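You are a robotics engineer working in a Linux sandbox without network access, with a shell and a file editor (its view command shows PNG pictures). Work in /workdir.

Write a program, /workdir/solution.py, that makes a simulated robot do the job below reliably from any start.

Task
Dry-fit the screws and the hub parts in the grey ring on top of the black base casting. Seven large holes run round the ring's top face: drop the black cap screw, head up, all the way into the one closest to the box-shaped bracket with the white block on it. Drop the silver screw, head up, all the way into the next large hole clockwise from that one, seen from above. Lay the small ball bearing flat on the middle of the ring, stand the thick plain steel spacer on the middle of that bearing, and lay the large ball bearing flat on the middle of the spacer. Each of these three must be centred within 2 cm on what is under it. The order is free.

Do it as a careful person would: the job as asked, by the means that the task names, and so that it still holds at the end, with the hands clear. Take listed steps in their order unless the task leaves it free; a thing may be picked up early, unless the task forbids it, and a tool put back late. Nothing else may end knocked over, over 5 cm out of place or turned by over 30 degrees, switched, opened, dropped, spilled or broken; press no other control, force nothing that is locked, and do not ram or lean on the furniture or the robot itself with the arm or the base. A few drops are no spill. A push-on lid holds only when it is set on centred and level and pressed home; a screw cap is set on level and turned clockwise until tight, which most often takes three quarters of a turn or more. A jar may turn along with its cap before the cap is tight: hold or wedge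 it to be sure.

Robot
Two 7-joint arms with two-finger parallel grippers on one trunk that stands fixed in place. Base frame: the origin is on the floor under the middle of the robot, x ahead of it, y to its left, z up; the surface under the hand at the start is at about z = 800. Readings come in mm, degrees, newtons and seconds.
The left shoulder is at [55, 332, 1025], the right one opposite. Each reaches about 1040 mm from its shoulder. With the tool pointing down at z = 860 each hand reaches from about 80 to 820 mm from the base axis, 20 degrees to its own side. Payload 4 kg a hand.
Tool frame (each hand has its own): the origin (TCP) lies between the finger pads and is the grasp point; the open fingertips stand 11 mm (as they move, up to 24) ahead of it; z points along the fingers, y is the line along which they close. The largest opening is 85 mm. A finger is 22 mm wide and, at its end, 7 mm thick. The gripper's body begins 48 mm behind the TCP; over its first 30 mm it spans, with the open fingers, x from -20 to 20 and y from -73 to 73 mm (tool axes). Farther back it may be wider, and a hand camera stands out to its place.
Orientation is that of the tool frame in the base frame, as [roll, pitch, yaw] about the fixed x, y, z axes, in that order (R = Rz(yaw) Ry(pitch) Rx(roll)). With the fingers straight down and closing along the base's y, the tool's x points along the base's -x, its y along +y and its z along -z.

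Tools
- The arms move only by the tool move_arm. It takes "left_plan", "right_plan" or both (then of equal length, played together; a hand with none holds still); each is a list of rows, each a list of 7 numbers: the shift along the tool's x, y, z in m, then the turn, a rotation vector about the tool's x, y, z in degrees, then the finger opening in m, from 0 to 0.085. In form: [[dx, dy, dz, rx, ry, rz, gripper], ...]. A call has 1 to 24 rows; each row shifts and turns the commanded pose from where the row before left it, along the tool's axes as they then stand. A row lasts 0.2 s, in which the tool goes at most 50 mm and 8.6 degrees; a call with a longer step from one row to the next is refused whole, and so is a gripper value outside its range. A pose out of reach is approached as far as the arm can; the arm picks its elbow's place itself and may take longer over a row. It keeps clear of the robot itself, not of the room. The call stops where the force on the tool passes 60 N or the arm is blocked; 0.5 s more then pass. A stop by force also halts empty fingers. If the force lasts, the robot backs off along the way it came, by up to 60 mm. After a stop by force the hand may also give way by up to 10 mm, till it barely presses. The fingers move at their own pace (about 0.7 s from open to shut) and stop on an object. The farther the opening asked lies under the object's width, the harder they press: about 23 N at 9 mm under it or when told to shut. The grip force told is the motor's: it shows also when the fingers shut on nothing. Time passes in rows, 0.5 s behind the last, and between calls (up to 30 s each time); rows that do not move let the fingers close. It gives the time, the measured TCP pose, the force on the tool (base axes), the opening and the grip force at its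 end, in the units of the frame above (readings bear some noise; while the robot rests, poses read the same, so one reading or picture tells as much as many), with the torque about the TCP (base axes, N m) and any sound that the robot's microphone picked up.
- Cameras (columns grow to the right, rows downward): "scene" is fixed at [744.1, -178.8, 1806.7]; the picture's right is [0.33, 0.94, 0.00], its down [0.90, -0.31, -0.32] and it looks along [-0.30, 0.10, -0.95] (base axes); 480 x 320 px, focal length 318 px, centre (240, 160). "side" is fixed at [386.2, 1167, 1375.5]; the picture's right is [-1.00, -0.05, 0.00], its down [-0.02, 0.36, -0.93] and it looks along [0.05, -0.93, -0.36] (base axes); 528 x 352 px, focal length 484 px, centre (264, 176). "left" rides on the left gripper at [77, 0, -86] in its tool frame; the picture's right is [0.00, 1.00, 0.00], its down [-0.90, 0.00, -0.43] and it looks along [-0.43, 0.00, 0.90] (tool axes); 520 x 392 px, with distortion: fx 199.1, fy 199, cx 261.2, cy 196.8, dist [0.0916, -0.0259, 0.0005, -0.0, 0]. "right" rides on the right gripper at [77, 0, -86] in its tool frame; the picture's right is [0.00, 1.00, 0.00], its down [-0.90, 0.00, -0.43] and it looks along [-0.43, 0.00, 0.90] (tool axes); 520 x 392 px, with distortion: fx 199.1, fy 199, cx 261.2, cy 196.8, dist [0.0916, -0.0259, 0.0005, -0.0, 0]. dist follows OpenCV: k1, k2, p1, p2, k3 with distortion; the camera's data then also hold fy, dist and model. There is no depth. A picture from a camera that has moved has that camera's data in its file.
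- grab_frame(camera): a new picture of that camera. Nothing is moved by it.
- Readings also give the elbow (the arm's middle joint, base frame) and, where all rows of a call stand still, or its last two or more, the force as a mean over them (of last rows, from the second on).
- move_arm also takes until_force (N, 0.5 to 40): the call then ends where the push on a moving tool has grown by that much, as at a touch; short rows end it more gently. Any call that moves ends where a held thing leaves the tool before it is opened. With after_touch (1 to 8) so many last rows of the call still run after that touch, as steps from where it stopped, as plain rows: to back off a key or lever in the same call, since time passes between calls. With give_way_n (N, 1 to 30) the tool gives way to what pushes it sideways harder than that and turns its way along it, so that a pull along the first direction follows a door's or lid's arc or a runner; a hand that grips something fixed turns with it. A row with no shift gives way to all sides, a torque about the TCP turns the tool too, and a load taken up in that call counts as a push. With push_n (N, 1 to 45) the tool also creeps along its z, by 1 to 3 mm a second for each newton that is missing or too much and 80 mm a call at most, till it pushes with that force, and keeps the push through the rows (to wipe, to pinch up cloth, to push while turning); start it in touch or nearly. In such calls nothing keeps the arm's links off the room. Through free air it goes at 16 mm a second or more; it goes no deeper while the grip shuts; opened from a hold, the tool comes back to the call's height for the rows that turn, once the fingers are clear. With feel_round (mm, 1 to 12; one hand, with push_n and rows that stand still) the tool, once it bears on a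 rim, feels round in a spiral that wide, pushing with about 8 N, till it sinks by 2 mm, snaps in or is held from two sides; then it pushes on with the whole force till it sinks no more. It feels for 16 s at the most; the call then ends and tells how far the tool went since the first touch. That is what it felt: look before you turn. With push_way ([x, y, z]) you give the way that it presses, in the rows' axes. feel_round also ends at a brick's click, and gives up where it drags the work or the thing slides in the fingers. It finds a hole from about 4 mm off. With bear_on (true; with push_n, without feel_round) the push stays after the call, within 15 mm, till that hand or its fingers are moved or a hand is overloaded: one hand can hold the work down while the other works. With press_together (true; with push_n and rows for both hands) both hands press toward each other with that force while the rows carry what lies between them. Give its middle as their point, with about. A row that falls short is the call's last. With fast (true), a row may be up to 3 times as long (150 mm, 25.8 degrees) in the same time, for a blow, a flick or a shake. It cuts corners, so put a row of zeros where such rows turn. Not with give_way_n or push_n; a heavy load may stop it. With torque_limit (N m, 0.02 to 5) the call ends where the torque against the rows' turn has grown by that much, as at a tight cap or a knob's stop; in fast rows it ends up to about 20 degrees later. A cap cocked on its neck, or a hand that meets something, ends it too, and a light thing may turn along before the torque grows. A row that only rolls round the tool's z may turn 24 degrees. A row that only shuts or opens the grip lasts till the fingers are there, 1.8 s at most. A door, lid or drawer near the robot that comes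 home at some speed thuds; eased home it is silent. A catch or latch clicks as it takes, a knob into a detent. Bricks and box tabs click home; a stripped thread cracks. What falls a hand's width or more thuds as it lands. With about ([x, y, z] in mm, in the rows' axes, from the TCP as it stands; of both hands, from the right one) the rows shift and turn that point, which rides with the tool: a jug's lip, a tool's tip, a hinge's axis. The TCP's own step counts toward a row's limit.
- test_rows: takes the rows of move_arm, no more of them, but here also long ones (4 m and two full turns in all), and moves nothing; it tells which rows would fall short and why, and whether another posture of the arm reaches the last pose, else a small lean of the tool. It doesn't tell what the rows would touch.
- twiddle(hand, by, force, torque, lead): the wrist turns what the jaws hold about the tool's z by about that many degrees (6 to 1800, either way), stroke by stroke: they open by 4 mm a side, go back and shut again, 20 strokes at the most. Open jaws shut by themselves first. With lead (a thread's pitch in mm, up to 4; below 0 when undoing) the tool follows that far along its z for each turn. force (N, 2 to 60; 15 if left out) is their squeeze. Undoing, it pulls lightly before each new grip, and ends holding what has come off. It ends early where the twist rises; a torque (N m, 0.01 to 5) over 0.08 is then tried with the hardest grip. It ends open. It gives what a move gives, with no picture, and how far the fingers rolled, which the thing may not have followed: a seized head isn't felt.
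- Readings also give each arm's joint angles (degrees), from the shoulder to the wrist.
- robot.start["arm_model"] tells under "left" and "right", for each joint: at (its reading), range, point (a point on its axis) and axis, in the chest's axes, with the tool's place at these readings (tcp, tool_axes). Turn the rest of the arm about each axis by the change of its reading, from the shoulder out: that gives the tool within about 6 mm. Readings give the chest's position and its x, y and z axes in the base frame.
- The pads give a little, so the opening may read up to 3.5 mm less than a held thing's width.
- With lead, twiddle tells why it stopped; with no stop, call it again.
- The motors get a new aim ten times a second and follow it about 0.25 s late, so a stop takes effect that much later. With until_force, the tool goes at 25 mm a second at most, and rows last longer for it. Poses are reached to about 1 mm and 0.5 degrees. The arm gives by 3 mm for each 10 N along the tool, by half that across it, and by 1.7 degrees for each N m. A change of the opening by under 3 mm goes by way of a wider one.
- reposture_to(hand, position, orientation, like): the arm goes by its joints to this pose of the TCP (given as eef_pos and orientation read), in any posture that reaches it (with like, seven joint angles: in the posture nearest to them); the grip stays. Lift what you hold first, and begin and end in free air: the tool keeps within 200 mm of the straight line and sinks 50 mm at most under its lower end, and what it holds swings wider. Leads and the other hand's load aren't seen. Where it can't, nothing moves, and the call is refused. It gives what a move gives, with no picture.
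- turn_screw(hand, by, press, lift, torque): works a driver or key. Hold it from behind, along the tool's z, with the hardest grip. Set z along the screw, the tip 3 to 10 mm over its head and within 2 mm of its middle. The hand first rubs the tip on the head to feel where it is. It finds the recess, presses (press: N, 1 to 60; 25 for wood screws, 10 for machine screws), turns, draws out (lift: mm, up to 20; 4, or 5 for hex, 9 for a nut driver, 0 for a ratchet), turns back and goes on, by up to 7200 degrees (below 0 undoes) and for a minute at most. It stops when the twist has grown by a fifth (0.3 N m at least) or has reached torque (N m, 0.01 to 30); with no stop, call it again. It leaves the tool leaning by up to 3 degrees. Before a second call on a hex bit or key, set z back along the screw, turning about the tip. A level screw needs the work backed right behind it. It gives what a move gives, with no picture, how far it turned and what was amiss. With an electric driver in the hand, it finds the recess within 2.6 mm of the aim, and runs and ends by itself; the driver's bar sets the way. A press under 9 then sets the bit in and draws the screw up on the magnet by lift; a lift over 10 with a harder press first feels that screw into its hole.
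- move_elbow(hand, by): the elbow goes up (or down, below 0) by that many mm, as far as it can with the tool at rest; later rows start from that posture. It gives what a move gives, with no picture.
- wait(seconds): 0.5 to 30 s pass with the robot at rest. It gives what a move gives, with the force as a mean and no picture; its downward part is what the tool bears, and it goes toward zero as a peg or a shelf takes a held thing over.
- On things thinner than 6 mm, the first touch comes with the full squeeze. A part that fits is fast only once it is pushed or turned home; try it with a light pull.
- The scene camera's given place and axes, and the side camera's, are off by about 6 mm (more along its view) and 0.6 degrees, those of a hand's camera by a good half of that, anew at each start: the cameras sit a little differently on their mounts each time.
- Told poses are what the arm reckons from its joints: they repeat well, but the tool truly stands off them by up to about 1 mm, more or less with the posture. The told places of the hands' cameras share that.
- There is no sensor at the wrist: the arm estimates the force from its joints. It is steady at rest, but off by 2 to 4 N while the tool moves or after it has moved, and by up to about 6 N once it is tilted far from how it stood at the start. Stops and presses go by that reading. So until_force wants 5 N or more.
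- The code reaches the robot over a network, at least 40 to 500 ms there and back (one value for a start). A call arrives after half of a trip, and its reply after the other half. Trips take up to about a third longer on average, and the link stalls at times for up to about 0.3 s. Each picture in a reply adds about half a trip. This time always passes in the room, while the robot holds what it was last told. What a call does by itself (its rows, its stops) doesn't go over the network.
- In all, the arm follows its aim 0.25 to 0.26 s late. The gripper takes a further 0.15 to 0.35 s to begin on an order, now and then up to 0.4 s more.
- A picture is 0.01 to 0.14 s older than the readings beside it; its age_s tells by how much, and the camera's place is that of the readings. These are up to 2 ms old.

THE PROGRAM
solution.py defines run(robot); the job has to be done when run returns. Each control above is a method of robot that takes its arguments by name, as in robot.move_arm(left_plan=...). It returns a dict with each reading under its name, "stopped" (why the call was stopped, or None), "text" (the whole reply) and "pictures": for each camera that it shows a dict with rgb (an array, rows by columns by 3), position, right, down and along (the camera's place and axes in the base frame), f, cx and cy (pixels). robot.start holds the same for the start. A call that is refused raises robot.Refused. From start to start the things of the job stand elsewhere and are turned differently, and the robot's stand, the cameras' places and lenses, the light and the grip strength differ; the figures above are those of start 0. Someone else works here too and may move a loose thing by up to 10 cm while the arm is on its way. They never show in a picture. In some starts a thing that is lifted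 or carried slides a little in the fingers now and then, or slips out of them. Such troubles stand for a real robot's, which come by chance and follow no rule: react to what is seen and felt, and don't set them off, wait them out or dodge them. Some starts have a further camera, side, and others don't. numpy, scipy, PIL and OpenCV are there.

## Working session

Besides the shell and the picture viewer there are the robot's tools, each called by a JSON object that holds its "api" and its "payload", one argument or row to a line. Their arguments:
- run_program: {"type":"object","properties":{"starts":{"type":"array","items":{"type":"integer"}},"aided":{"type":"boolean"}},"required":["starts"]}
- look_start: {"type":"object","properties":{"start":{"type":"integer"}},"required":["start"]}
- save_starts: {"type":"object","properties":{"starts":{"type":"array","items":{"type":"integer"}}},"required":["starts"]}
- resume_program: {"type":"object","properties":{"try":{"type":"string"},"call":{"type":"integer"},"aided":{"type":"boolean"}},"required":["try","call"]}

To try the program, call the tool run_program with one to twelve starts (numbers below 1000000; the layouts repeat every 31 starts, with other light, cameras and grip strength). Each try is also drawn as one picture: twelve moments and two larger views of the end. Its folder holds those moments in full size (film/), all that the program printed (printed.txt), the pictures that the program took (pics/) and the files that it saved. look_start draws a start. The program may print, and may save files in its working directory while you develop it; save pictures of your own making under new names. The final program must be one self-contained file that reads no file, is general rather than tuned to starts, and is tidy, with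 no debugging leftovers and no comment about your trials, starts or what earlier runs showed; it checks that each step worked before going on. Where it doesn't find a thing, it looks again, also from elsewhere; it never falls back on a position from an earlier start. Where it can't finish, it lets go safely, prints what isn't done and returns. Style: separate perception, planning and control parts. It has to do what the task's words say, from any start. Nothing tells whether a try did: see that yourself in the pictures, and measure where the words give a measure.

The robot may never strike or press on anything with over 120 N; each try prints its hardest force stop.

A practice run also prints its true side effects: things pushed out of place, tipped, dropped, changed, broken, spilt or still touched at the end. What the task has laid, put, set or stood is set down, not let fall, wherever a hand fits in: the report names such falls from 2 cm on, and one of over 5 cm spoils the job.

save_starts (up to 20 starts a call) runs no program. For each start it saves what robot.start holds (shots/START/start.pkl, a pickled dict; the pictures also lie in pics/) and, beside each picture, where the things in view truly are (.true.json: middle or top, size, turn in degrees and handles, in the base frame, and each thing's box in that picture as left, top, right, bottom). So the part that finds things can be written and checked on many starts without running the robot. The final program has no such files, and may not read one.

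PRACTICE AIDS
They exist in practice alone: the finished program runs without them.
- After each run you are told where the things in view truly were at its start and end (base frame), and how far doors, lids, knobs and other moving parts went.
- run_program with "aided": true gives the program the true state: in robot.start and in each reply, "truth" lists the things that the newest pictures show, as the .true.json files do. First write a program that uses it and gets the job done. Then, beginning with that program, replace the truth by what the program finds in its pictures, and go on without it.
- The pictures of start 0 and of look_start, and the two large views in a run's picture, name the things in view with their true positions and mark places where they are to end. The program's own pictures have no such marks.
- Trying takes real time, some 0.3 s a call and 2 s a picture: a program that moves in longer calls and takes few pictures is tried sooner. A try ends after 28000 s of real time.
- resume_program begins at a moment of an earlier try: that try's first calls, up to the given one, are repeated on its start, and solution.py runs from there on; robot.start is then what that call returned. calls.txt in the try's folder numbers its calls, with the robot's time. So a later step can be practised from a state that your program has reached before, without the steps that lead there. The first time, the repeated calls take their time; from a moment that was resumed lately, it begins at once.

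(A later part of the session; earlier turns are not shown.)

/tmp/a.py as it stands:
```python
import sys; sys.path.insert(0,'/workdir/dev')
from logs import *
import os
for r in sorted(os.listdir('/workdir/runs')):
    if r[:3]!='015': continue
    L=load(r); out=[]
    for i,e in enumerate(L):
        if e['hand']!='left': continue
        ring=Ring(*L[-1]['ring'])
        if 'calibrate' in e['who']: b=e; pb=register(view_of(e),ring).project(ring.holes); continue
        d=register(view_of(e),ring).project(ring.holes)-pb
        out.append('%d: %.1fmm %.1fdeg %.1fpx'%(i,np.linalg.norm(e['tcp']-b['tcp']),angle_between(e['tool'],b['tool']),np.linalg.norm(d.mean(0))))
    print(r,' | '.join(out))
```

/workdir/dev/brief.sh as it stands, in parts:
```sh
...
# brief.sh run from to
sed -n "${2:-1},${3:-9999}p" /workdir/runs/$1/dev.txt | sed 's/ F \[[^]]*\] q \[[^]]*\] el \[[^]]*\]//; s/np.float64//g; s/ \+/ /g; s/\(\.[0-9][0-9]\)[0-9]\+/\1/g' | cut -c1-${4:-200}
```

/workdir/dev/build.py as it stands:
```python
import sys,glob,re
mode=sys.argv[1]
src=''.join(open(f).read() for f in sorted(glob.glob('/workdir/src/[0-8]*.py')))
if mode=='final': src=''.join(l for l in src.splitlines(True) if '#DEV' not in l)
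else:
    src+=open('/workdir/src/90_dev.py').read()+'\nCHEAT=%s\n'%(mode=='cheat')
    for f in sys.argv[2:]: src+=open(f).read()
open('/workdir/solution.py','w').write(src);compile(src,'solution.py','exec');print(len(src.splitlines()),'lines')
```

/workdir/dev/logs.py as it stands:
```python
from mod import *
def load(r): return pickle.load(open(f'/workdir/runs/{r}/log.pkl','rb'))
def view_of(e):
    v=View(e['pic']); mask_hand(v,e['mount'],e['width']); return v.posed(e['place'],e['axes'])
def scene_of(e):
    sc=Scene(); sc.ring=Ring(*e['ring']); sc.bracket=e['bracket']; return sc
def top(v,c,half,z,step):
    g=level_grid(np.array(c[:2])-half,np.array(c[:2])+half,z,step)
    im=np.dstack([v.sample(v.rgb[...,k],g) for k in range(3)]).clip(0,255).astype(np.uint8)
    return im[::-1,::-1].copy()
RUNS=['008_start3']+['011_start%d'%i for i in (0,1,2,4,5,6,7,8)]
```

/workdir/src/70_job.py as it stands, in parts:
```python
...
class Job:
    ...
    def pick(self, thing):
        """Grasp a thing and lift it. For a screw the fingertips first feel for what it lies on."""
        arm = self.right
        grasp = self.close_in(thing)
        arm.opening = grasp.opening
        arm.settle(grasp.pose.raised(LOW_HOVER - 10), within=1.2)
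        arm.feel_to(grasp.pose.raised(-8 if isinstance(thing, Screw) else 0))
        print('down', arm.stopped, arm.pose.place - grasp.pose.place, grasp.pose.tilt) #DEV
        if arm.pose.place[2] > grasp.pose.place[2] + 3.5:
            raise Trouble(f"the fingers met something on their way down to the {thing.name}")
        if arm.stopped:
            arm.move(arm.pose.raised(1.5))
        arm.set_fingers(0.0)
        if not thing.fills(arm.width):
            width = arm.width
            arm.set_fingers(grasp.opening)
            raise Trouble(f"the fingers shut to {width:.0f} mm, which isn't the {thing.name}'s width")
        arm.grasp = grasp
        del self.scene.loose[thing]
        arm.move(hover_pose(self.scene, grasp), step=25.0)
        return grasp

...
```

{"api": "run_program", "payload": {
  "starts": [15,9,17,18,19,20,21,22],
  "aided": true
}}

```text
start 15: the program ran to its end; ended at 315 s after 198 calls; force stops 0; side effects: none; picture: runs/016_start15/film.png
truly, at the start (base frame, mm): cap screw middle [498.0, 101.0, 806.0], turned -90.0 degrees; front ring hole top [600.0, -150.0, 1108.0], turned -90.0 degrees; zinc screw middle [532.0, 200.0, 805.0], turned -90.0 degrees; front left ring hole top [635.0, -89.0, 1108.0], turned -90.0 degrees; small ball bearing middle [423.0, -187.0, 807.0], turned -124.0 degrees; gear ring face top [670.0, -150.0, 1134.0], turned -90.0 degrees; large steel spacer middle [255.0, 180.0, 817.0], turned 136.0 degrees; large ball bearing middle [311.0, 463.0, 809.0], turned 46.0 degrees; route card middle [540.0, 370.0, 801.0], turned -86.0 degrees; oil bottle cap middle [720.0, 240.0, 1003.0], turned -90.0 degrees; base casting middle [667.0, -150.0, 967.0], turned -90.0 degrees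; pin tray middle [493.0, 600.0, 812.0], turned -90.0 degrees; oil bottle middle [720.0, 240.0, 904.0], turned -90.0 degrees; pre-inked stamp middle [700.0, 400.0, 834.0], turned -90.0 degrees
truly, at the end (base frame, mm): cap screw middle [600.0, -150.0, 1131.0], turned -22.0 degrees; front ring hole top [600.0, -150.0, 1108.0], turned -90.0 degrees; zinc screw middle [634.0, -88.0, 1127.0], turned 16.0 degrees; front left ring hole top [635.0, -89.0, 1108.0], turned -90.0 degrees; small ball bearing middle [670.0, -147.0, 1131.0], turned -79.0 degrees; gear ring face top [670.0, -150.0, 1134.0], turned -90.0 degrees; large steel spacer middle [667.0, -147.0, 1156.0], turned 83.0 degrees; large ball bearing middle [666.0, -148.0, 1182.0], turned -10.0 degrees; base casting middle [667.0, -150.0, 967.0], turned -90.0 degrees
Both screws and the three hub parts are fitted.

start 9: the program ran to its end; ended at 337 s after 207 calls; force stops 0; side effects: none; picture: runs/016_start9/film.png
truly, at the start (base frame, mm): cap screw middle [548.0, 101.0, 806.0], turned -90.0 degrees; front ring hole top [650.0, -150.0, 1108.0], turned -90.0 degrees; zinc screw middle [582.0, 200.0, 805.0], turned -90.0 degrees; front left ring hole top [685.0, -89.0, 1108.0], turned -90.0 degrees; small ball bearing middle [302.0, -62.0, 807.0], turned 28.0 degrees; gear ring face top [720.0, -150.0, 1134.0], turned -90.0 degrees; large steel spacer middle [346.0, 76.0, 817.0], turned -117.0 degrees; large ball bearing middle [301.0, 418.0, 809.0], turned 56.0 degrees; route card middle [590.0, 370.0, 801.0], turned -86.0 degrees; oil bottle cap middle [770.0, 240.0, 1003.0], turned -90.0 degrees; base casting middle [717.0, -150.0, 967.0], turned -90.0 degrees
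truly, at the end (base frame, mm): cap screw middle [650.0, -149.0, 1131.0], turned -18.0 degrees; front ring hole top [650.0, -150.0, 1108.0], turned -90.0 degrees; zinc screw middle [686.0, -89.0, 1127.0], turned 21.0 degrees; front left ring hole top [685.0, -89.0, 1108.0], turned -90.0 degrees; small ball bearing middle [720.0, -150.0, 1131.0], turned -75.0 degrees; gear ring face top [720.0, -150.0, 1134.0], turned -90.0 degrees; large steel spacer middle [723.0, -149.0, 1156.0], turned -156.0 degrees; large ball bearing middle [724.0, -150.0, 1182.0], turned -1.0 degrees
Both screws and the three hub parts are fitted.

start 17: the program ran to its end; ended at 316 s after 170 calls; force stops 0; side effects: none; picture: runs/016_start17/film.png
truly, at the start (base frame, mm): cap screw middle [498.0, 51.0, 806.0], turned -90.0 degrees; front ring hole top [600.0, -200.0, 1108.0], turned -90.0 degrees; zinc screw middle [532.0, 150.0, 805.0], turned -90.0 degrees; front left ring hole top [635.0, -139.0, 1108.0], turned -90.0 degrees; small ball bearing middle [404.0, -34.0, 807.0], turned -171.0 degrees; gear ring face top [670.0, -200.0, 1134.0], turned -90.0 degrees; large steel spacer middle [403.0, 104.0, 817.0], turned 115.0 degrees; large ball bearing middle [271.0, 29.0, 809.0], turned -130.0 degrees; route card middle [540.0, 320.0, 801.0], turned -86.0 degrees; base casting middle [667.0, -200.0, 967.0], turned -90.0 degrees; oil bottle cap middle [720.0, 190.0, 1003.0], turned -90.0 degrees; pin tray middle [493.0, 550.0, 812.0], turned -90.0 degrees; pre-inked stamp middle [700.0, 350.0, 834.0], turned -90.0 degrees; oil bottle middle [720.0, 190.0, 904.0], turned -90.0 degrees
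truly, at the end (base frame, mm): cap screw middle [601.0, -200.0, 1131.0], turned -34.0 degrees; front ring hole top [600.0, -200.0, 1108.0], turned -90.0 degrees; zinc screw middle [635.0, -138.0, 1127.0], turned 21.0 degrees; front left ring hole top [635.0, -139.0, 1108.0], turned -90.0 degrees; small ball bearing middle [670.0, -199.0, 1131.0], turned -122.0 degrees; gear ring face top [670.0, -200.0, 1134.0], turned -90.0 degrees; large steel spacer middle [669.0, -200.0, 1156.0], turned 75.0 degrees; large ball bearing middle [669.0, -199.0, 1182.0], turned 132.0 degrees; base casting middle [667.0, -200.0, 967.0], turned -90.0 degrees
Both screws and the three hub parts are fitted.

start 18: the program ran to its end; ended at 388 s after 194 calls; force stops 0; side effects: none; picture: runs/016_start18/film.png
truly, at the start (base frame, mm): cap screw middle [498.0, 51.0, 806.0], turned -90.0 degrees; front ring hole top [600.0, -200.0, 1108.0], turned -90.0 degrees; zinc screw middle [532.0, 150.0, 805.0], turned -90.0 degrees; front left ring hole top [635.0, -139.0, 1108.0], turned -90.0 degrees; small ball bearing middle [426.0, -165.0, 807.0], turned 44.0 degrees; gear ring face top [670.0, -200.0, 1134.0], turned -90.0 degrees; large steel spacer middle [369.0, 2.0, 817.0], turned -27.0 degrees; large ball bearing middle [349.0, 183.0, 809.0], turned -20.0 degrees; route card middle [540.0, 320.0, 801.0], turned -86.0 degrees; base casting middle [667.0, -200.0, 967.0], turned -90.0 degrees; oil bottle cap middle [720.0, 190.0, 1003.0], turned -90.0 degrees; pin tray middle [493.0, 550.0, 812.0], turned -90.0 degrees; pre-inked stamp middle [700.0, 350.0, 834.0], turned -90.0 degrees; oil bottle middle [720.0, 190.0, 904.0], turned -90.0 degrees
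truly, at the end (base frame, mm): cap screw middle [600.0, -200.0, 1131.0], turned -15.0 degrees; front ring hole top [600.0, -200.0, 1108.0], turned -90.0 degrees; zinc screw middle [635.0, -138.0, 1127.0], turned 19.0 degrees; front left ring hole top [635.0, -139.0, 1108.0], turned -90.0 degrees; small ball bearing middle [671.0, -198.0, 1131.0], turned 83.0 degrees; gear ring face top [670.0, -200.0, 1134.0], turned -90.0 degrees; large steel spacer middle [669.0, -197.0, 1156.0], turned -20.0 degrees; large ball bearing middle [668.0, -197.0, 1182.0], turned -47.0 degrees; base casting middle [667.0, -200.0, 967.0], turned -90.0 degrees
Trouble: the large bearing has slipped out of the fingers.
Both screws and the three hub parts are fitted.

start 19: the program ran to its end; ended at 315 s after 169 calls; force stops 0; side effects: none; picture: runs/016_start19/film.png
truly, at the start (base frame, mm): cap screw middle [498.0, 51.0, 806.0], turned -90.0 degrees; front ring hole top [600.0, -200.0, 1108.0], turned -90.0 degrees; zinc screw middle [532.0, 150.0, 805.0], turned -90.0 degrees; front left ring hole top [635.0, -139.0, 1108.0], turned -90.0 degrees; small ball bearing middle [265.0, -82.0, 807.0], turned -58.0 degrees; gear ring face top [670.0, -200.0, 1134.0], turned -90.0 degrees; large steel spacer middle [278.0, 112.0, 817.0], turned -78.0 degrees; large ball bearing middle [370.0, 170.0, 809.0], turned 176.0 degrees; route card middle [540.0, 320.0, 801.0], turned -86.0 degrees; base casting middle [667.0, -200.0, 967.0], turned -90.0 degrees; oil bottle cap middle [720.0, 190.0, 1003.0], turned -90.0 degrees; pin tray middle [493.0, 550.0, 812.0], turned -90.0 degrees; pre-inked stamp middle [700.0, 350.0, 834.0], turned -90.0 degrees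; oil bottle middle [720.0, 190.0, 904.0], turned -90.0 degrees
truly, at the end (base frame, mm): cap screw middle [600.0, -200.0, 1131.0], turned -34.0 degrees; front ring hole top [600.0, -200.0, 1108.0], turned -90.0 degrees; zinc screw middle [635.0, -140.0, 1127.0], turned 10.0 degrees; front left ring hole top [635.0, -139.0, 1108.0], turned -90.0 degrees; small ball bearing middle [669.0, -200.0, 1131.0], turned -175.0 degrees; gear ring face top [670.0, -200.0, 1134.0], turned -90.0 degrees; large steel spacer middle [669.0, -201.0, 1156.0], turned -130.0 degrees; large ball bearing middle [670.0, -201.0, 1182.0], turned 130.0 degrees; base casting middle [667.0, -200.0, 967.0], turned -90.0 degrees
Both screws and the three hub parts are fitted.

start 20: the program ran to its end; ended at 299 s after 166 calls; force stops 0; side effects: none; picture: runs/016_start20/film.png
truly, at the start (base frame, mm): cap screw middle [498.0, 51.0, 806.0], turned -90.0 degrees; front ring hole top [600.0, -200.0, 1108.0], turned -90.0 degrees; zinc screw middle [532.0, 150.0, 805.0], turned -90.0 degrees; front left ring hole top [635.0, -139.0, 1108.0], turned -90.0 degrees; small ball bearing middle [390.0, 112.0, 807.0], turned -73.0 degrees; gear ring face top [670.0, -200.0, 1134.0], turned -90.0 degrees; large steel spacer middle [287.0, 124.0, 817.0], turned -69.0 degrees; large ball bearing middle [419.0, 230.0, 809.0], turned 134.0 degrees; route card middle [540.0, 320.0, 801.0], turned -86.0 degrees; base casting middle [667.0, -200.0, 967.0], turned -90.0 degrees; oil bottle cap middle [720.0, 190.0, 1003.0], turned -90.0 degrees; pin tray middle [493.0, 550.0, 812.0], turned -90.0 degrees; pre-inked stamp middle [700.0, 350.0, 834.0], turned -90.0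 degrees; oil bottle middle [720.0, 190.0, 904.0], turned -90.0 degrees
truly, at the end (base frame, mm): cap screw middle [601.0, -200.0, 1131.0], turned -36.0 degrees; front ring hole top [600.0, -200.0, 1108.0], turned -90.0 degrees; zinc screw middle [635.0, -138.0, 1127.0], turned 14.0 degrees; front left ring hole top [635.0, -139.0, 1108.0], turned -90.0 degrees; small ball bearing middle [668.0, -200.0, 1131.0], turned -74.0 degrees; gear ring face top [670.0, -200.0, 1134.0], turned -90.0 degrees; large steel spacer middle [669.0, -199.0, 1156.0], turned -120.0 degrees; large ball bearing middle [670.0, -199.0, 1182.0], turned 85.0 degrees; base casting middle [667.0, -200.0, 967.0], turned -90.0 degrees
Both screws and the three hub parts are fitted.

start 21: the program ran to its end; ended at 413 s after 214 calls; force stops 0; side effects: none; picture: runs/016_start21/film.png
truly, at the start (base frame, mm): cap screw middle [498.0, 101.0, 806.0], turned -90.0 degrees; front ring hole top [600.0, -150.0, 1108.0], turned -90.0 degrees; zinc screw middle [532.0, 200.0, 805.0], turned -90.0 degrees; front left ring hole top [635.0, -89.0, 1108.0], turned -90.0 degrees; small ball bearing middle [333.0, -79.0, 807.0], turned 169.0 degrees; gear ring face top [670.0, -150.0, 1134.0], turned -90.0 degrees; large steel spacer middle [274.0, 308.0, 817.0], turned -102.0 degrees; large ball bearing middle [395.0, 173.0, 809.0], turned 116.0 degrees; route card middle [540.0, 370.0, 801.0], turned -86.0 degrees; oil bottle cap middle [720.0, 240.0, 1003.0], turned -90.0 degrees; base casting middle [667.0, -150.0, 967.0], turned -90.0 degrees; pin tray middle [493.0, 600.0, 812.0], turned -90.0 degrees; oil bottle middle [720.0, 240.0, 904.0], turned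 -90.0 degrees; pre-inked stamp middle [700.0, 400.0, 834.0], turned -90.0 degrees
truly, at the end (base frame, mm): cap screw middle [600.0, -150.0, 1131.0], turned -42.0 degrees; front ring hole top [600.0, -150.0, 1108.0], turned -90.0 degrees; zinc screw middle [634.0, -89.0, 1127.0], turned 3.0 degrees; front left ring hole top [635.0, -89.0, 1108.0], turned -90.0 degrees; small ball bearing middle [669.0, -149.0, 1131.0], turned -152.0 degrees; gear ring face top [670.0, -150.0, 1134.0], turned -90.0 degrees; large steel spacer middle [669.0, -149.0, 1156.0], turned -166.0 degrees; large ball bearing middle [669.0, -150.0, 1182.0], turned 76.0 degrees; base casting middle [667.0, -150.0, 967.0], turned -90.0 degrees
Trouble: the spacer has slipped out of the fingers.
Trouble: the spacer has slipped out of the fingers.
Both screws and the three hub parts are fitted.

start 22: the program ran to its end; ended at 488 s after 258 calls; force stops 0; side effects: none; picture: runs/016_start22/film.png
truly, at the start (base frame, mm): cap screw middle [498.0, 101.0, 806.0], turned -90.0 degrees; front ring hole top [600.0, -150.0, 1108.0], turned -90.0 degrees; zinc screw middle [532.0, 200.0, 805.0], turned -90.0 degrees; front left ring hole top [635.0, -89.0, 1108.0], turned -90.0 degrees; small ball bearing middle [283.0, -45.0, 807.0], turned -79.0 degrees; gear ring face top [670.0, -150.0, 1134.0], turned -90.0 degrees; large steel spacer middle [232.0, 245.0, 817.0], turned -42.0 degrees; large ball bearing middle [427.0, 191.0, 809.0], turned -24.0 degrees; route card middle [540.0, 370.0, 801.0], turned -86.0 degrees; oil bottle cap middle [720.0, 240.0, 1003.0], turned -90.0 degrees; base casting middle [667.0, -150.0, 967.0], turned -90.0 degrees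; pin tray middle [493.0, 600.0, 812.0], turned -90.0 degrees; oil bottle middle [720.0, 240.0, 904.0], turned -90.0 degrees; pre-inked stamp middle [700.0, 400.0, 834.0], turned -90.0 degrees
truly, at the end (base frame, mm): cap screw middle [601.0, -150.0, 1131.0], turned -21.0 degrees; front ring hole top [600.0, -150.0, 1108.0], turned -90.0 degrees; zinc screw middle [636.0, -90.0, 1127.0], turned 7.0 degrees; front left ring hole top [635.0, -89.0, 1108.0], turned -90.0 degrees; small ball bearing middle [670.0, -149.0, 1131.0], turned 175.0 degrees; gear ring face top [670.0, -150.0, 1134.0], turned -90.0 degrees; large steel spacer middle [670.0, -149.0, 1156.0], turned 154.0 degrees; large ball bearing middle [668.0, -150.0, 1182.0], turned -55.0 degrees; base casting middle [667.0, -150.0, 967.0], turned -90.0 degrees
Trouble: the spacer has slipped out of the fingers.
Trouble: the spacer has slipped out of the fingers.
Trouble: the spacer has slipped out of the fingers.
Trouble: the large bearing has slipped out of the fingers.
Both screws and the three hub parts are fitted.
```

```bash
cd /workdir && for s in 15 9 17 18 19 20 21 22; do echo == $s; grep -h -B1 -A2 -E "^down" runs/016_start$s/dev.txt | head -9 | grep -v '^--' | sed 's/ q \[[^]]*\] el \[[^]]*\]//; s/stopped in row [0-9]* (right hand)/STOP/; s/ \+/ /g; s/#[0-9]* t[0-9]* move R [0-9]* //' | cut -c1-70 | paste - - - - ; grep -h -E "hanging|inserted|felt|standing" runs/016_start$s/dev.txt | sed 's/\(\.[0-9][0-9]\)[0-9]\+/\1/g; s/ \+/ /g; s/hole.*//' | tr '\n' ';'; echo; done; sed -i 's/!=.015./!="016"/' /tmp/a.py; python /tmp/a.py
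```

```text
== 15
 [514.4, 196.2, 822.4] w 33.9 F [-0.3, -0.8, 1.9] STOP	down STOP	 [514.3, 196.7, 823.8] w 33.9 F [-0.7, 0.9, 0.1] 	 [514.4, 196.6, 824.0] w 12.5 F [-1.1, 1.4, 1.3] 
 [513.1, 96.8, 821.1] w 37.8 F [0.0, 0.3, 2.3] STOP	down STOP	 [513.6, 96.6, 822.6] w 37.8 F [-0.5, -0.9, -0.6] 	 [513.7, 96.7, 822.7] w 15.7 F [0.5, 0.1, 1.6] 
hanging (([-2.4, 0. , -2.2]), 1.31) 0.82 13.21 ;inserted [ 0.1 0.4 -16.9];standing -1.71 0.70;hanging (([-2.4, 0.2, -1.2]), 0.46) 0.93 20.36 ;inserted [0.6 0.4 0.1];felt round [ -0.7 0.7 -25.3];standing -0.12 0.72;
== 9
 [566.4, 197.4, 829.1] w 34.4 F [-1.1, 0.7, 1.5] STOP	down STOP	 [566.4, 197.5, 829.6] w 34.4 F [0.0, 0.8, -0.3] 	 [566.6, 197.5, 829.9] w 12.5 F [-0.2, 0.6, -0.1] 
 [561.6, 99.6, 827.2] w 38.4 F [1.0, 0.3, 1.5] STOP	down STOP	 [561.6, 98.6, 828.3] w 38.4 F [1.9, 1.4, -0.3] 	 [561.6, 98.8, 828.8] w 15.5 F [1.7, 1.3, 2.1] 
hanging (([-1.5, 0. , 2.9]), -3.84) 0.62 11.21 ;inserted [-0.4 0.1 -9.5];standing -1.25 0.63;hanging (([-1.9, 0. , 1.2]), -0.93) 0.89 21.98 ;inserted [ -0.4 0.4 -20.5];standing -0.46 0.63;
== 17
 [515.3, 145.5, 822.8] w 34.4 F [1.6, 0.7, 2.2] STOP	down STOP	 [515.0, 145.9, 823.7] w 34.4 F [2.0, -0.1, 1.2] 	 [514.8, 146.3, 824.1] w 12.4 F [2.3, -0.6, 0.2] 
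 [513.8, 45.7, 822.3] w 37.9 F [2.2, 0.0, 2.8] STOP	down STOP	 [514.1, 45.7, 823.2] w 37.9 F [1.3, 0.4, 1.3] 	 [513.8, 45.8, 823.8] w 15.6 F [1.7, -1.9, 1.2] 
hanging (([-2.7, 0. , -2.7]), -1.31) 0.58 14.57 ;inserted [ 0.5 0.7 -17.9];standing -1.65 0.65;hanging (([-1.7, 0.5, -0.9]), -1.12) 0.69 20.35 ;inserted [ 0.2 0.4 -19.7];standing -0.43 0.60;
== 18
 [516.3, 145.9, 822.9] w 34.7 F [1.3, -0.6, 0.3] STOP	down STOP	 [516.1, 145.9, 824.1] w 34.7 F [-0.2, 0.0, -0.5] 	 [516.1, 146.0, 824.5] w 12.4 F [-0.2, 1.0, 0.3] 
 [514.8, 47.2, 822.6] w 38.1 F [0.9, -0.1, 1.5] STOP	down STOP	 [514.6, 47.3, 823.5] w 38.1 F [2.0, 1.3, -0.3] 	 [514.4, 46.7, 824.1] w 15.5 F [1.5, 1.0, -0.8] 
hanging (([-1.5, 0. , -2. ]), -1.12) 0.73 14.58 ;inserted [ 0.6 -0.3 -17.6];standing -1.28 0.58;hanging (([-0.8, 0.2, -0.7]), -0.75) 0.93 20.31 ;inserted [ -0.1 -0.1 -18.8];standing -0.06 0.75;
== 19
 [514.8, 146.8, 823.3] w 34.8 F [-0.8, -1.4, 1.3] STOP	down STOP	 [514.5, 147.1, 823.9] w 34.8 F [-0.3, -1.1, 0.4] 	 [514.6, 147.1, 824.2] w 12.5 F [-0.4, -1.0, 0.6] 
 [514.0, 46.5, 822.8] w 38.8 F [-1.2, -0.1, 1.3] STOP	down STOP	 [514.2, 47.0, 823.4] w 38.5 F [-1.5, 0.7, -0.5] 	 [514.5, 46.5, 824.4] w 15.5 F [-1.5, 0.4, -0.4] 
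hanging (([-2.2, 0. , -3.6]), -0.18) 0.69 14.56 ;inserted [ 0.5 0.4 -19.5];standing -0.78 0.62;hanging (([-2.7, 0.7, -0.2]), 0.84) 0.92 20.38 ;inserted [0.4 0.6 0.2];felt round [ -0.6 -0.2 -25.2];standing 0.37 0.75;
== 20
 [513.3, 145.0, 820.9] w 34.8 F [-0.2, -2.7, 2.3] STOP	down STOP	 [513.3, 145.0, 822.0] w 34.8 F [-0.3, -2.3, 0.7] 	 [513.4, 145.2, 822.5] w 12.4 F [0.6, -2.0, -1.6] 
 [515.2, 45.0, 820.8] w 38.0 F [1.4, -0.5, 0.2] STOP	down STOP	 [515.3, 44.8, 821.6] w 38.0 F [1.7, -0.1, -1.1] 	 [515.4, 44.7, 822.1] w 15.6 F [1.1, -1.0, -0.3] 
hanging (([-1.6, 0. , -4.1]), 3.18) 0.88 14.59 ;inserted [ 0.1 0.1 -19.8];standing -1.34 0.60;hanging (([-2.7, 0.7, 0.1]), 0.56) 0.90 20.35 ;inserted [ 0.3 -0.3 -20.6];standing 0.0 0.79;
== 21
 [514.4, 196.6, 825.9] w 34.3 F [1.3, -0.9, 3.0] STOP	down STOP	 [514.7, 196.7, 827.2] w 34.3 F [0.9, -0.3, 1.2] 	 [514.9, 196.7, 827.5] w 12.5 F [0.8, 0.0, 1.2] 
 [515.1, 96.4, 823.8] w 37.4 F [0.2, 0.1, 3.8] STOP	down STOP	 [515.0, 96.4, 824.8] w 37.4 F [0.8, 1.0, 2.4] 	 [515.0, 96.4, 825.2] w 15.6 F [0.7, 0.8, 3.1] 
hanging (([-0.2, 0. , -0.8]), -3.18) 0.76 12.09 ;inserted [ 0.1 0.1 -13.2];standing -0.87 0.66;hanging (([-0.8, 0.1, 0.6]), -1.78) 0.88 20.36 ;inserted [ -0.1 -0.1 -20. ];standing 0.15 0.80;
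== 22
 [515.9, 196.4, 825.4] w 25.5 F [0.6, -1.7, 0.9] STOP	down STOP	 [515.7, 196.2, 825.9] w 34.7 F [1.0, -1.3, -0.9] 	 [515.4, 196.3, 826.3] w 12.2 F [0.9, -1.7, -0.5] 
 [514.5, 96.1, 822.8] w 37.7 F [-0.9, -0.1, -0.2] STOP	down STOP	 [514.6, 96.2, 823.9] w 37.7 F [-0.4, -0.3, -0.7] 	 [514.7, 96.2, 824.4] w 15.6 F [0.2, -0.4, -0.3] 
hanging (([-2.4, 0. , 0. ]), 6.18) 0.83 12.09 ;hanging (([ 0.2, 0. , -0.3]), -2.34) 0.81 12.30 ;inserted [ -0. -1.2 -13.9];standing -0.78 0.62;hanging (([-2.1, 0.2, 0.7]), 1.12) 0.92 20.36 ;inserted [ 0.2 0.1 -19.8];standing -0.5 0.79;
016_start15 7: 0.1mm 0.1deg 0.1px | 8: 0.0mm 0.0deg 0.0px | 13: 0.1mm 0.0deg 0.0px | 14: 0.1mm 0.0deg 0.0px
016_start17 7: 0.1mm 0.0deg 0.1px | 8: 0.3mm 0.0deg 0.1px | 13: 0.1mm 0.0deg 0.1px | 14: 0.0mm 0.0deg 0.1px
016_start18 7: 0.2mm 0.0deg 0.2px | 8: 0.2mm 0.0deg 0.2px | 13: 0.1mm 0.0deg 0.2px | 14: 0.0mm 0.0deg 0.2px
016_start19 8: 0.2mm 0.0deg 0.3px | 9: 1.0mm 0.0deg 0.9px | 14: 0.2mm 0.1deg 0.2px | 15: 0.1mm 0.0deg 0.2px
016_start20 8: 0.2mm 0.0deg 0.1px | 9: 0.3mm 0.0deg 0.1px | 14: 0.2mm 0.0deg 0.3px | 15: 0.2mm 0.0deg 0.3px
016_start21 7: 0.2mm 0.0deg 0.1px | 8: 0.1mm 0.0deg 0.0px | 13: 0.1mm 0.0deg 0.0px | 14: 0.1mm 0.0deg 0.1px
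016_start22 7: 0.1mm 0.1deg 0.1px | 9: 0.1mm 0.1deg 0.1px | 10: 0.1mm 0.1deg 0.1px | 15: 0.3mm 0.1deg 0.2px | 16: 0.3mm 0.0deg 0.2px
016_start9 7: 0.2mm 0.0deg 0.1px | 8: 0.1mm 0.1deg 0.1px | 13: 0.0mm 0.0deg 0.0px | 14: 0.1mm 0.1deg 0.1px
```

```bash
cd /workdir && sed -i 's/grasp.pose.raised(-8 if isinstance/grasp.pose.raised(-10 if isinstance/' src/70_job.py && python dev/build.py dev && grep -n -E "Trouble|truth: large steel|seen" runs/016_start22/dev.txt | sed -n 10,50p | sed 's/ \+/ /g' | cut -c1-170
```

```text
1604 lines
125: seen: [('spacer', ([233.3, 243. , 800. ]), 0.75, 0, 0, ([ 1.3, -2. ]))]
128: seen: [('spacer', ([232.5, 243.4, 800. ]), 0.74, 0, 0, ([ 0.5, -1.6]))]
135:Trouble: the spacer has slipped out of the fingers.
140: truth: large steel spacer [301.0, 21.0, 817.0] tilt 0 yaw -95.0
142: seen: [('spacer', ([302.2, 20. , 800. ]), 0.77, 0, 0, ([ 1.2, -1. ]))]
145: seen: [('large b', ([429.6, 192. , 800. ]), 0.82, 0, 0, ([2.6, 1. ])), ('spacer', ([301.3, 20.9, 800. ]), 0.64, 0, 0, ([ 0.3, -0.1]))]
148: seen: [('large b', ([430.6, 192.2, 800. ]), 0.82, 0, 0, ([3.6, 1.2])), ('spacer', ([301.9, 19.5, 800. ]), 0.65, 0, 0, ([ 0.9, -1.5]))]
155:Trouble: the spacer has slipped out of the fingers.
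160: truth: large steel spacer [297.0, 20.0, 817.0] tilt 0 yaw -96.0
162: seen: [('spacer', ([297.6, 19. , 800. ]), 0.8, 0, 0, ([ 0.6, -1. ]))]
165: seen: [('large b', ([429.4, 191.6, 800. ]), 0.81, 0, 0, ([2.4, 0.6])), ('spacer', ([297. , 19.2, 800. ]), 0.61, 0, 0, ([ 0. , -0.8]))]
168: seen: [('large b', ([430.4, 192.1, 800. ]), 0.8, 0, 0, ([3.4, 1.1])), ('spacer', ([297.5, 18.5, 800. ]), 0.72, 0, 0, ([ 0.5, -1.5]))]
175:Trouble: the spacer has slipped out of the fingers.
180: truth: large steel spacer [262.0, -8.0, 817.0] tilt 0 yaw -107.0
182: seen: [('spacer', ([263.5, -7.1, 800. ]), 0.54, 0, 0, ([1.5, 0.9]))]
185: seen: [('spacer', ([262. , -8.4, 800. ]), 0.66, 0, 0, ([ 0. , -0.4]))]
188: seen: [('spacer', ([263. , -8.9, 800. ]), 0.78, 0, 0, ([ 1. , -0.9]))]
195: truth: large steel spacer [670.0, -150.0, 1171.0] tilt 1 yaw 154.0
204: truth: large steel spacer [670.0, -149.0, 1156.0] tilt 0 yaw 154.0
213: seen: [('large b', ([427.5, 189.8, 800. ]), 0.99, 0, 0, ([ 0.5, -1.2]))]
216: seen: [('large b', ([427.4, 190. , 800. ]), 0.99, 0, 0, ([ 0.4, -1. ]))]
222:Trouble: the large bearing has slipped out of the fingers.
229: seen: [('large b', ([430.5, 189. , 800. ]), 0.99, 0, 0, ([ 0.5, -1. ]))]
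232: seen: [('large b', ([430.2, 188.5, 800. ]), 0.99, 0, 0, ([ 0.2, -1.5]))]
235: seen: [('large b', ([430.1, 188.4, 800. ]), 0.99, 0, 0, ([ 0.1, -1.6]))]
```

{"api": "run_program", "payload": {
  "starts": [23,24,25,26,27,28,29,30],
  "aided": true
}}

```text
start 23: the program ran to its end; ended at 326 s after 174 calls; force stops 0; side effects: none; picture: runs/017_start23/film.png
truly, at the start (base frame, mm): cap screw middle [548.0, 101.0, 806.0], turned -90.0 degrees; front ring hole top [650.0, -150.0, 1108.0], turned -90.0 degrees; zinc screw middle [582.0, 200.0, 805.0], turned -90.0 degrees; front left ring hole top [685.0, -89.0, 1108.0], turned -90.0 degrees; small ball bearing middle [403.0, -167.0, 807.0], turned -22.0 degrees; gear ring face top [720.0, -150.0, 1134.0], turned -90.0 degrees; large steel spacer middle [328.0, 258.0, 817.0], turned 100.0 degrees; large ball bearing middle [422.0, 205.0, 809.0], turned -75.0 degrees; route card middle [590.0, 370.0, 801.0], turned -86.0 degrees; oil bottle cap middle [770.0, 240.0, 1003.0], turned -90.0 degrees; base casting middle [717.0, -150.0, 967.0], turned -90.0 degrees
truly, at the end (base frame, mm): cap screw middle [649.0, -150.0, 1131.0], turned -13.0 degrees; front ring hole top [650.0, -150.0, 1108.0], turned -90.0 degrees; zinc screw middle [684.0, -89.0, 1127.0], turned 9.0 degrees; front left ring hole top [685.0, -89.0, 1108.0], turned -90.0 degrees; small ball bearing middle [718.0, -150.0, 1131.0], turned 28.0 degrees; gear ring face top [720.0, -150.0, 1134.0], turned -90.0 degrees; large steel spacer middle [717.0, -150.0, 1156.0], turned 90.0 degrees; large ball bearing middle [717.0, -150.0, 1182.0], turned -116.0 degrees
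Both screws and the three hub parts are fitted.

start 24: the program ran to its end; ended at 297 s after 182 calls; force stops 0; side effects: none; picture: runs/017_start24/film.png
truly, at the start (base frame, mm): cap screw middle [498.0, 51.0, 806.0], turned -90.0 degrees; front ring hole top [600.0, -200.0, 1108.0], turned -90.0 degrees; zinc screw middle [532.0, 150.0, 805.0], turned -90.0 degrees; front left ring hole top [635.0, -139.0, 1108.0], turned -90.0 degrees; small ball bearing middle [246.0, 1.0, 807.0], turned 167.0 degrees; gear ring face top [670.0, -200.0, 1134.0], turned -90.0 degrees; large steel spacer middle [343.0, -26.0, 817.0], turned -119.0 degrees; large ball bearing middle [284.0, 270.0, 809.0], turned -129.0 degrees; route card middle [540.0, 320.0, 801.0], turned -86.0 degrees; base casting middle [667.0, -200.0, 967.0], turned -90.0 degrees; oil bottle cap middle [720.0, 190.0, 1003.0], turned -90.0 degrees; pin tray middle [493.0, 550.0, 812.0], turned -90.0 degrees; pre-inked stamp middle [700.0, 350.0, 834.0], turned -90.0 degrees; oil bottle middle [720.0, 190.0, 904.0], turned -90.0 degrees
truly, at the end (base frame, mm): cap screw middle [600.0, -200.0, 1131.0], turned -32.0 degrees; front ring hole top [600.0, -200.0, 1108.0], turned -90.0 degrees; zinc screw middle [635.0, -139.0, 1127.0], turned 29.0 degrees; front left ring hole top [635.0, -139.0, 1108.0], turned -90.0 degrees; small ball bearing middle [670.0, -199.0, 1131.0], turned -3.0 degrees; gear ring face top [670.0, -200.0, 1134.0], turned -90.0 degrees; large steel spacer middle [669.0, -199.0, 1156.0], turned -110.0 degrees; large ball bearing middle [669.0, -199.0, 1182.0], turned 174.0 degrees; base casting middle [667.0, -200.0, 967.0], turned -90.0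 degrees
Both screws and the three hub parts are fitted.

start 25: the program ran to its end; ended at 407 s after 239 calls; force stops 0; side effects: none; picture: runs/017_start25/film.png
truly, at the start (base frame, mm): cap screw middle [548.0, 51.0, 806.0], turned -90.0 degrees; front ring hole top [650.0, -200.0, 1108.0], turned -90.0 degrees; zinc screw middle [582.0, 150.0, 805.0], turned -90.0 degrees; front left ring hole top [685.0, -139.0, 1108.0], turned -90.0 degrees; small ball bearing middle [285.0, -6.0, 807.0], turned 50.0 degrees; gear ring face top [720.0, -200.0, 1134.0], turned -90.0 degrees; large steel spacer middle [351.0, 184.0, 817.0], turned -114.0 degrees; large ball bearing middle [316.0, 291.0, 809.0], turned 49.0 degrees; route card middle [590.0, 320.0, 801.0], turned -86.0 degrees; base casting middle [717.0, -200.0, 967.0], turned -90.0 degrees; pin tray middle [543.0, 550.0, 812.0], turned -90.0 degrees; oil bottle cap middle [770.0, 190.0, 1003.0], turned -90.0 degrees
truly, at the end (base frame, mm): cap screw middle [650.0, -200.0, 1131.0], turned -16.0 degrees; front ring hole top [650.0, -200.0, 1108.0], turned -90.0 degrees; zinc screw middle [684.0, -139.0, 1127.0], turned 16.0 degrees; front left ring hole top [685.0, -139.0, 1108.0], turned -90.0 degrees; small ball bearing middle [721.0, -199.0, 1131.0], turned 11.0 degrees; gear ring face top [720.0, -200.0, 1134.0], turned -90.0 degrees; large steel spacer middle [719.0, -199.0, 1156.0], turned -103.0 degrees; large ball bearing middle [719.0, -199.0, 1182.0], turned -7.0 degrees
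Trouble: the small bearing has slipped out of the fingers.
Trouble: the spacer has slipped out of the fingers.
Trouble: the spacer has slipped out of the fingers.
Both screws and the three hub parts are fitted.

start 26: the program ran to its end; ended at 319 s after 180 calls; force stops 0; side effects: none; picture: runs/017_start26/film.png
truly, at the start (base frame, mm): cap screw middle [498.0, 51.0, 806.0], turned -90.0 degrees; front ring hole top [600.0, -200.0, 1108.0], turned -90.0 degrees; zinc screw middle [532.0, 150.0, 805.0], turned -90.0 degrees; front left ring hole top [635.0, -139.0, 1108.0], turned -90.0 degrees; small ball bearing middle [286.0, -247.0, 807.0], turned -120.0 degrees; gear ring face top [670.0, -200.0, 1134.0], turned -90.0 degrees; large steel spacer middle [274.0, -20.0, 817.0], turned 167.0 degrees; large ball bearing middle [438.0, 191.0, 809.0], turned 174.0 degrees; route card middle [540.0, 320.0, 801.0], turned -86.0 degrees; base casting middle [667.0, -200.0, 967.0], turned -90.0 degrees; oil bottle cap middle [720.0, 190.0, 1003.0], turned -90.0 degrees; pin tray middle [493.0, 550.0, 812.0], turned -90.0 degrees; pre-inked stamp middle [700.0, 350.0, 834.0], turned -90.0 degrees; oil bottle middle [720.0, 190.0, 904.0], turned -90.0 degrees
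truly, at the end (base frame, mm): cap screw middle [599.0, -200.0, 1131.0], turned -33.0 degrees; front ring hole top [600.0, -200.0, 1108.0], turned -90.0 degrees; zinc screw middle [634.0, -139.0, 1127.0], turned 27.0 degrees; front left ring hole top [635.0, -139.0, 1108.0], turned -90.0 degrees; small ball bearing middle [670.0, -199.0, 1131.0], turned -23.0 degrees; gear ring face top [670.0, -200.0, 1134.0], turned -90.0 degrees; large steel spacer middle [671.0, -200.0, 1156.0], turned 65.0 degrees; large ball bearing middle [672.0, -199.0, 1182.0], turned 131.0 degrees; base casting middle [667.0, -200.0, 967.0], turned -90.0 degrees
Both screws and the three hub parts are fitted.

start 27: the program ran to its end; ended at 306 s after 189 calls; force stops 0; side effects: none; picture: runs/017_start27/film.png
truly, at the start (base frame, mm): cap screw middle [498.0, 1.0, 806.0], turned -90.0 degrees; front ring hole top [600.0, -250.0, 1108.0], turned -90.0 degrees; zinc screw middle [532.0, 100.0, 805.0], turned -90.0 degrees; front left ring hole top [635.0, -189.0, 1108.0], turned -90.0 degrees; small ball bearing middle [401.0, -170.0, 807.0], turned -141.0 degrees; gear ring face top [670.0, -250.0, 1134.0], turned -90.0 degrees; large steel spacer middle [411.0, 36.0, 817.0], turned -138.0 degrees; large ball bearing middle [319.0, 165.0, 809.0], turned -143.0 degrees; base casting middle [667.0, -250.0, 967.0], turned -90.0 degrees; route card middle [540.0, 270.0, 801.0], turned -86.0 degrees; pin tray middle [493.0, 500.0, 812.0], turned -90.0 degrees; oil bottle cap middle [720.0, 140.0, 1003.0], turned -90.0 degrees; pre-inked stamp middle [700.0, 300.0, 834.0], turned -90.0 degrees
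truly, at the end (base frame, mm): cap screw middle [600.0, -250.0, 1131.0], turned -38.0 degrees; front ring hole top [600.0, -250.0, 1108.0], turned -90.0 degrees; zinc screw middle [635.0, -191.0, 1127.0], turned 27.0 degrees; front left ring hole top [635.0, -189.0, 1108.0], turned -90.0 degrees; small ball bearing middle [670.0, -248.0, 1131.0], turned -89.0 degrees; gear ring face top [670.0, -250.0, 1134.0], turned -90.0 degrees; large steel spacer middle [669.0, -248.0, 1156.0], turned -176.0 degrees; large ball bearing middle [670.0, -248.0, 1182.0], turned 162.0 degrees; base casting middle [667.0, -250.0, 967.0], turned -90.0 degrees
Both screws and the three hub parts are fitted.

start 28: the program ran to its end; ended at 338 s after 187 calls; force stops 0; side effects: none; picture: runs/017_start28/film.png
truly, at the start (base frame, mm): cap screw middle [498.0, 51.0, 806.0], turned -90.0 degrees; front ring hole top [600.0, -200.0, 1108.0], turned -90.0 degrees; zinc screw middle [532.0, 150.0, 805.0], turned -90.0 degrees; front left ring hole top [635.0, -139.0, 1108.0], turned -90.0 degrees; small ball bearing middle [296.0, -202.0, 807.0], turned -146.0 degrees; gear ring face top [670.0, -200.0, 1134.0], turned -90.0 degrees; large steel spacer middle [245.0, 79.0, 817.0], turned -31.0 degrees; large ball bearing middle [371.0, 260.0, 809.0], turned -92.0 degrees; route card middle [540.0, 320.0, 801.0], turned -86.0 degrees; base casting middle [667.0, -200.0, 967.0], turned -90.0 degrees; oil bottle cap middle [720.0, 190.0, 1003.0], turned -90.0 degrees; pin tray middle [493.0, 550.0, 812.0], turned -90.0 degrees; pre-inked stamp middle [700.0, 350.0, 834.0], turned -90.0 degrees; oil bottle middle [720.0, 190.0, 904.0], turned -90.0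 degrees
truly, at the end (base frame, mm): cap screw middle [600.0, -199.0, 1131.0], turned -33.0 degrees; front ring hole top [600.0, -200.0, 1108.0], turned -90.0 degrees; zinc screw middle [634.0, -139.0, 1127.0], turned 16.0 degrees; front left ring hole top [635.0, -139.0, 1108.0], turned -90.0 degrees; small ball bearing middle [671.0, -199.0, 1131.0], turned -60.0 degrees; gear ring face top [670.0, -200.0, 1134.0], turned -90.0 degrees; large steel spacer middle [669.0, -200.0, 1156.0], turned -151.0 degrees; large ball bearing middle [668.0, -201.0, 1182.0], turned -142.0 degrees; base casting middle [667.0, -200.0, 967.0], turned -90.0 degrees
Both screws and the three hub parts are fitted.

start 29: the program ran to its end; ended at 406 s after 251 calls; force stops 0; side effects: none; picture: runs/017_start29/film.png
truly, at the start (base frame, mm): cap screw middle [548.0, 1.0, 806.0], turned -90.0 degrees; front ring hole top [650.0, -250.0, 1108.0], turned -90.0 degrees; zinc screw middle [582.0, 100.0, 805.0], turned -90.0 degrees; front left ring hole top [685.0, -189.0, 1108.0], turned -90.0 degrees; small ball bearing middle [319.0, -316.0, 807.0], turned 21.0 degrees; gear ring face top [720.0, -250.0, 1134.0], turned -90.0 degrees; large steel spacer middle [389.0, -184.0, 817.0], turned -153.0 degrees; large ball bearing middle [441.0, 339.0, 809.0], turned -79.0 degrees; route card middle [590.0, 270.0, 801.0], turned -86.0 degrees; pin tray middle [543.0, 500.0, 812.0], turned -90.0 degrees; base casting middle [717.0, -250.0, 967.0], turned -90.0 degrees
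truly, at the end (base frame, mm): cap screw middle [650.0, -249.0, 1131.0], turned -53.0 degrees; front ring hole top [650.0, -250.0, 1108.0], turned -90.0 degrees; zinc screw middle [685.0, -189.0, 1127.0], turned 35.0 degrees; front left ring hole top [685.0, -189.0, 1108.0], turned -90.0 degrees; small ball bearing middle [720.0, -247.0, 1131.0], turned 116.0 degrees; gear ring face top [720.0, -250.0, 1134.0], turned -90.0 degrees; large steel spacer middle [720.0, -247.0, 1156.0], turned -100.0 degrees; large ball bearing middle [720.0, -247.0, 1182.0], turned -124.0 degrees
Trouble: the small bearing has slipped out of the fingers.
Trouble: the large bearing has slipped out of the fingers.
Trouble: the large bearing has slipped out of the fingers.
Both screws and the three hub parts are fitted.

start 30: the program ran to its end; ended at 302 s after 190 calls; force stops 0; side effects: none; picture: runs/017_start30/film.png
truly, at the start (base frame, mm): cap screw middle [498.0, 51.0, 806.0], turned -90.0 degrees; front ring hole top [600.0, -200.0, 1108.0], turned -90.0 degrees; zinc screw middle [532.0, 150.0, 805.0], turned -90.0 degrees; front left ring hole top [635.0, -139.0, 1108.0], turned -90.0 degrees; small ball bearing middle [382.0, -294.0, 807.0], turned -119.0 degrees; gear ring face top [670.0, -200.0, 1134.0], turned -90.0 degrees; large steel spacer middle [230.0, 218.0, 817.0], turned -152.0 degrees; large ball bearing middle [432.0, 257.0, 809.0], turned -84.0 degrees; route card middle [540.0, 320.0, 801.0], turned -86.0 degrees; base casting middle [667.0, -200.0, 967.0], turned -90.0 degrees; oil bottle cap middle [720.0, 190.0, 1003.0], turned -90.0 degrees; pin tray middle [493.0, 550.0, 812.0], turned -90.0 degrees; pre-inked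 stamp middle [700.0, 350.0, 834.0], turned -90.0 degrees; oil bottle middle [720.0, 190.0, 904.0], turned -90.0 degrees
truly, at the end (base frame, mm): cap screw middle [601.0, -200.0, 1131.0], turned -31.0 degrees; front ring hole top [600.0, -200.0, 1108.0], turned -90.0 degrees; zinc screw middle [635.0, -139.0, 1127.0], turned 21.0 degrees; front left ring hole top [635.0, -139.0, 1108.0], turned -90.0 degrees; small ball bearing middle [670.0, -199.0, 1131.0], turned -22.0 degrees; gear ring face top [670.0, -200.0, 1134.0], turned -90.0 degrees; large steel spacer middle [670.0, -200.0, 1156.0], turned 147.0 degrees; large ball bearing middle [672.0, -199.0, 1182.0], turned -130.0 degrees; base casting middle [667.0, -200.0, 967.0], turned -90.0 degrees
Both screws and the three hub parts are fitted.
```

```bash
cd /workdir && cat /tmp/exp.py; for r in runs/01[1-7]_*; do grep -h -B1 "has slipped" $r/dev.txt | grep -o "move R [0-9]* \[[^]]*\]" | sed "s/move R [0-9]* //; s/\.[0-9]//g" | tr '\n' ' '; done
```

```text
def work(self):
    self.unfold(); self.attempt(self.survey_casting); self.withdraw()
    arm, scene = self.right, self.scene
    self.undone=[SPACER,SMALL_BEARING,LARGE_BEARING]
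    g=self.close_in(SPACER); foot=scene.loose[SPACER].foot; az=g.pose.azimuth
    def glance(): arm.look()
    def turn_over(mid, zend):
        p=Pose(mid-3*heading(az)+3*UP,az,54.0)
        arm.move(p.raised(60)); glance(); arm.feel_to(p); arm.set_fingers(0); arm.move(p.raised(60))
        q=Pose(np.append(mid[:2],zend+3)+3*heading(az),az,-36.0)
        arm.move(q.raised(60)); arm.move(q.raised(12)); arm.feel_to(q.raised(-6)); arm.set_fingers(62); arm.set_fingers(85)
        arm.move(q.raised(40)); glance(); arm.move(q.raised(110)); glance()
        mid=np.array(TRUTH['large steel spacer']['centre'])
        for da,t,h,d in ((0,0,110,0),(0,30,110,0),(0,30,45,0),(-50,30,110,0),(-90,12,180,60),(-30,12,180,-90),(40,12,180,70)):
            arm.move(Pose(mid+h*UP+d*heading(90.),az+da,float(t))); glance()
        arm.move(Pose(mid+130*UP,az,20.))
        return mid
    az=arm.reach.bearing(foot)+70
    arm.move(Pose(foot+130*UP,az,20.))
    mid=turn_over(foot+17*UP, 828)
    turn_over(mid, 817)
Job.work=work
[313, -40, 1109] [263, 392, 929] [376, -148, 944] [353, -174, 1190] [515, 195, 852] [526, 189, 850] [346, -99, 1196] [272, 301, 945] [276, 301, 946] [342, -114, 1237] [302, 14, 944] [322, -56, 1092] [427, 188, 930] [389, -120, 1154] [522, -188, 1233] [396, -178, 1137] [351, -275, 1051] [412, 15, 1125] [417, 158, 930] grep: runs/012_start2/dev.txt: No such file or directory
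```

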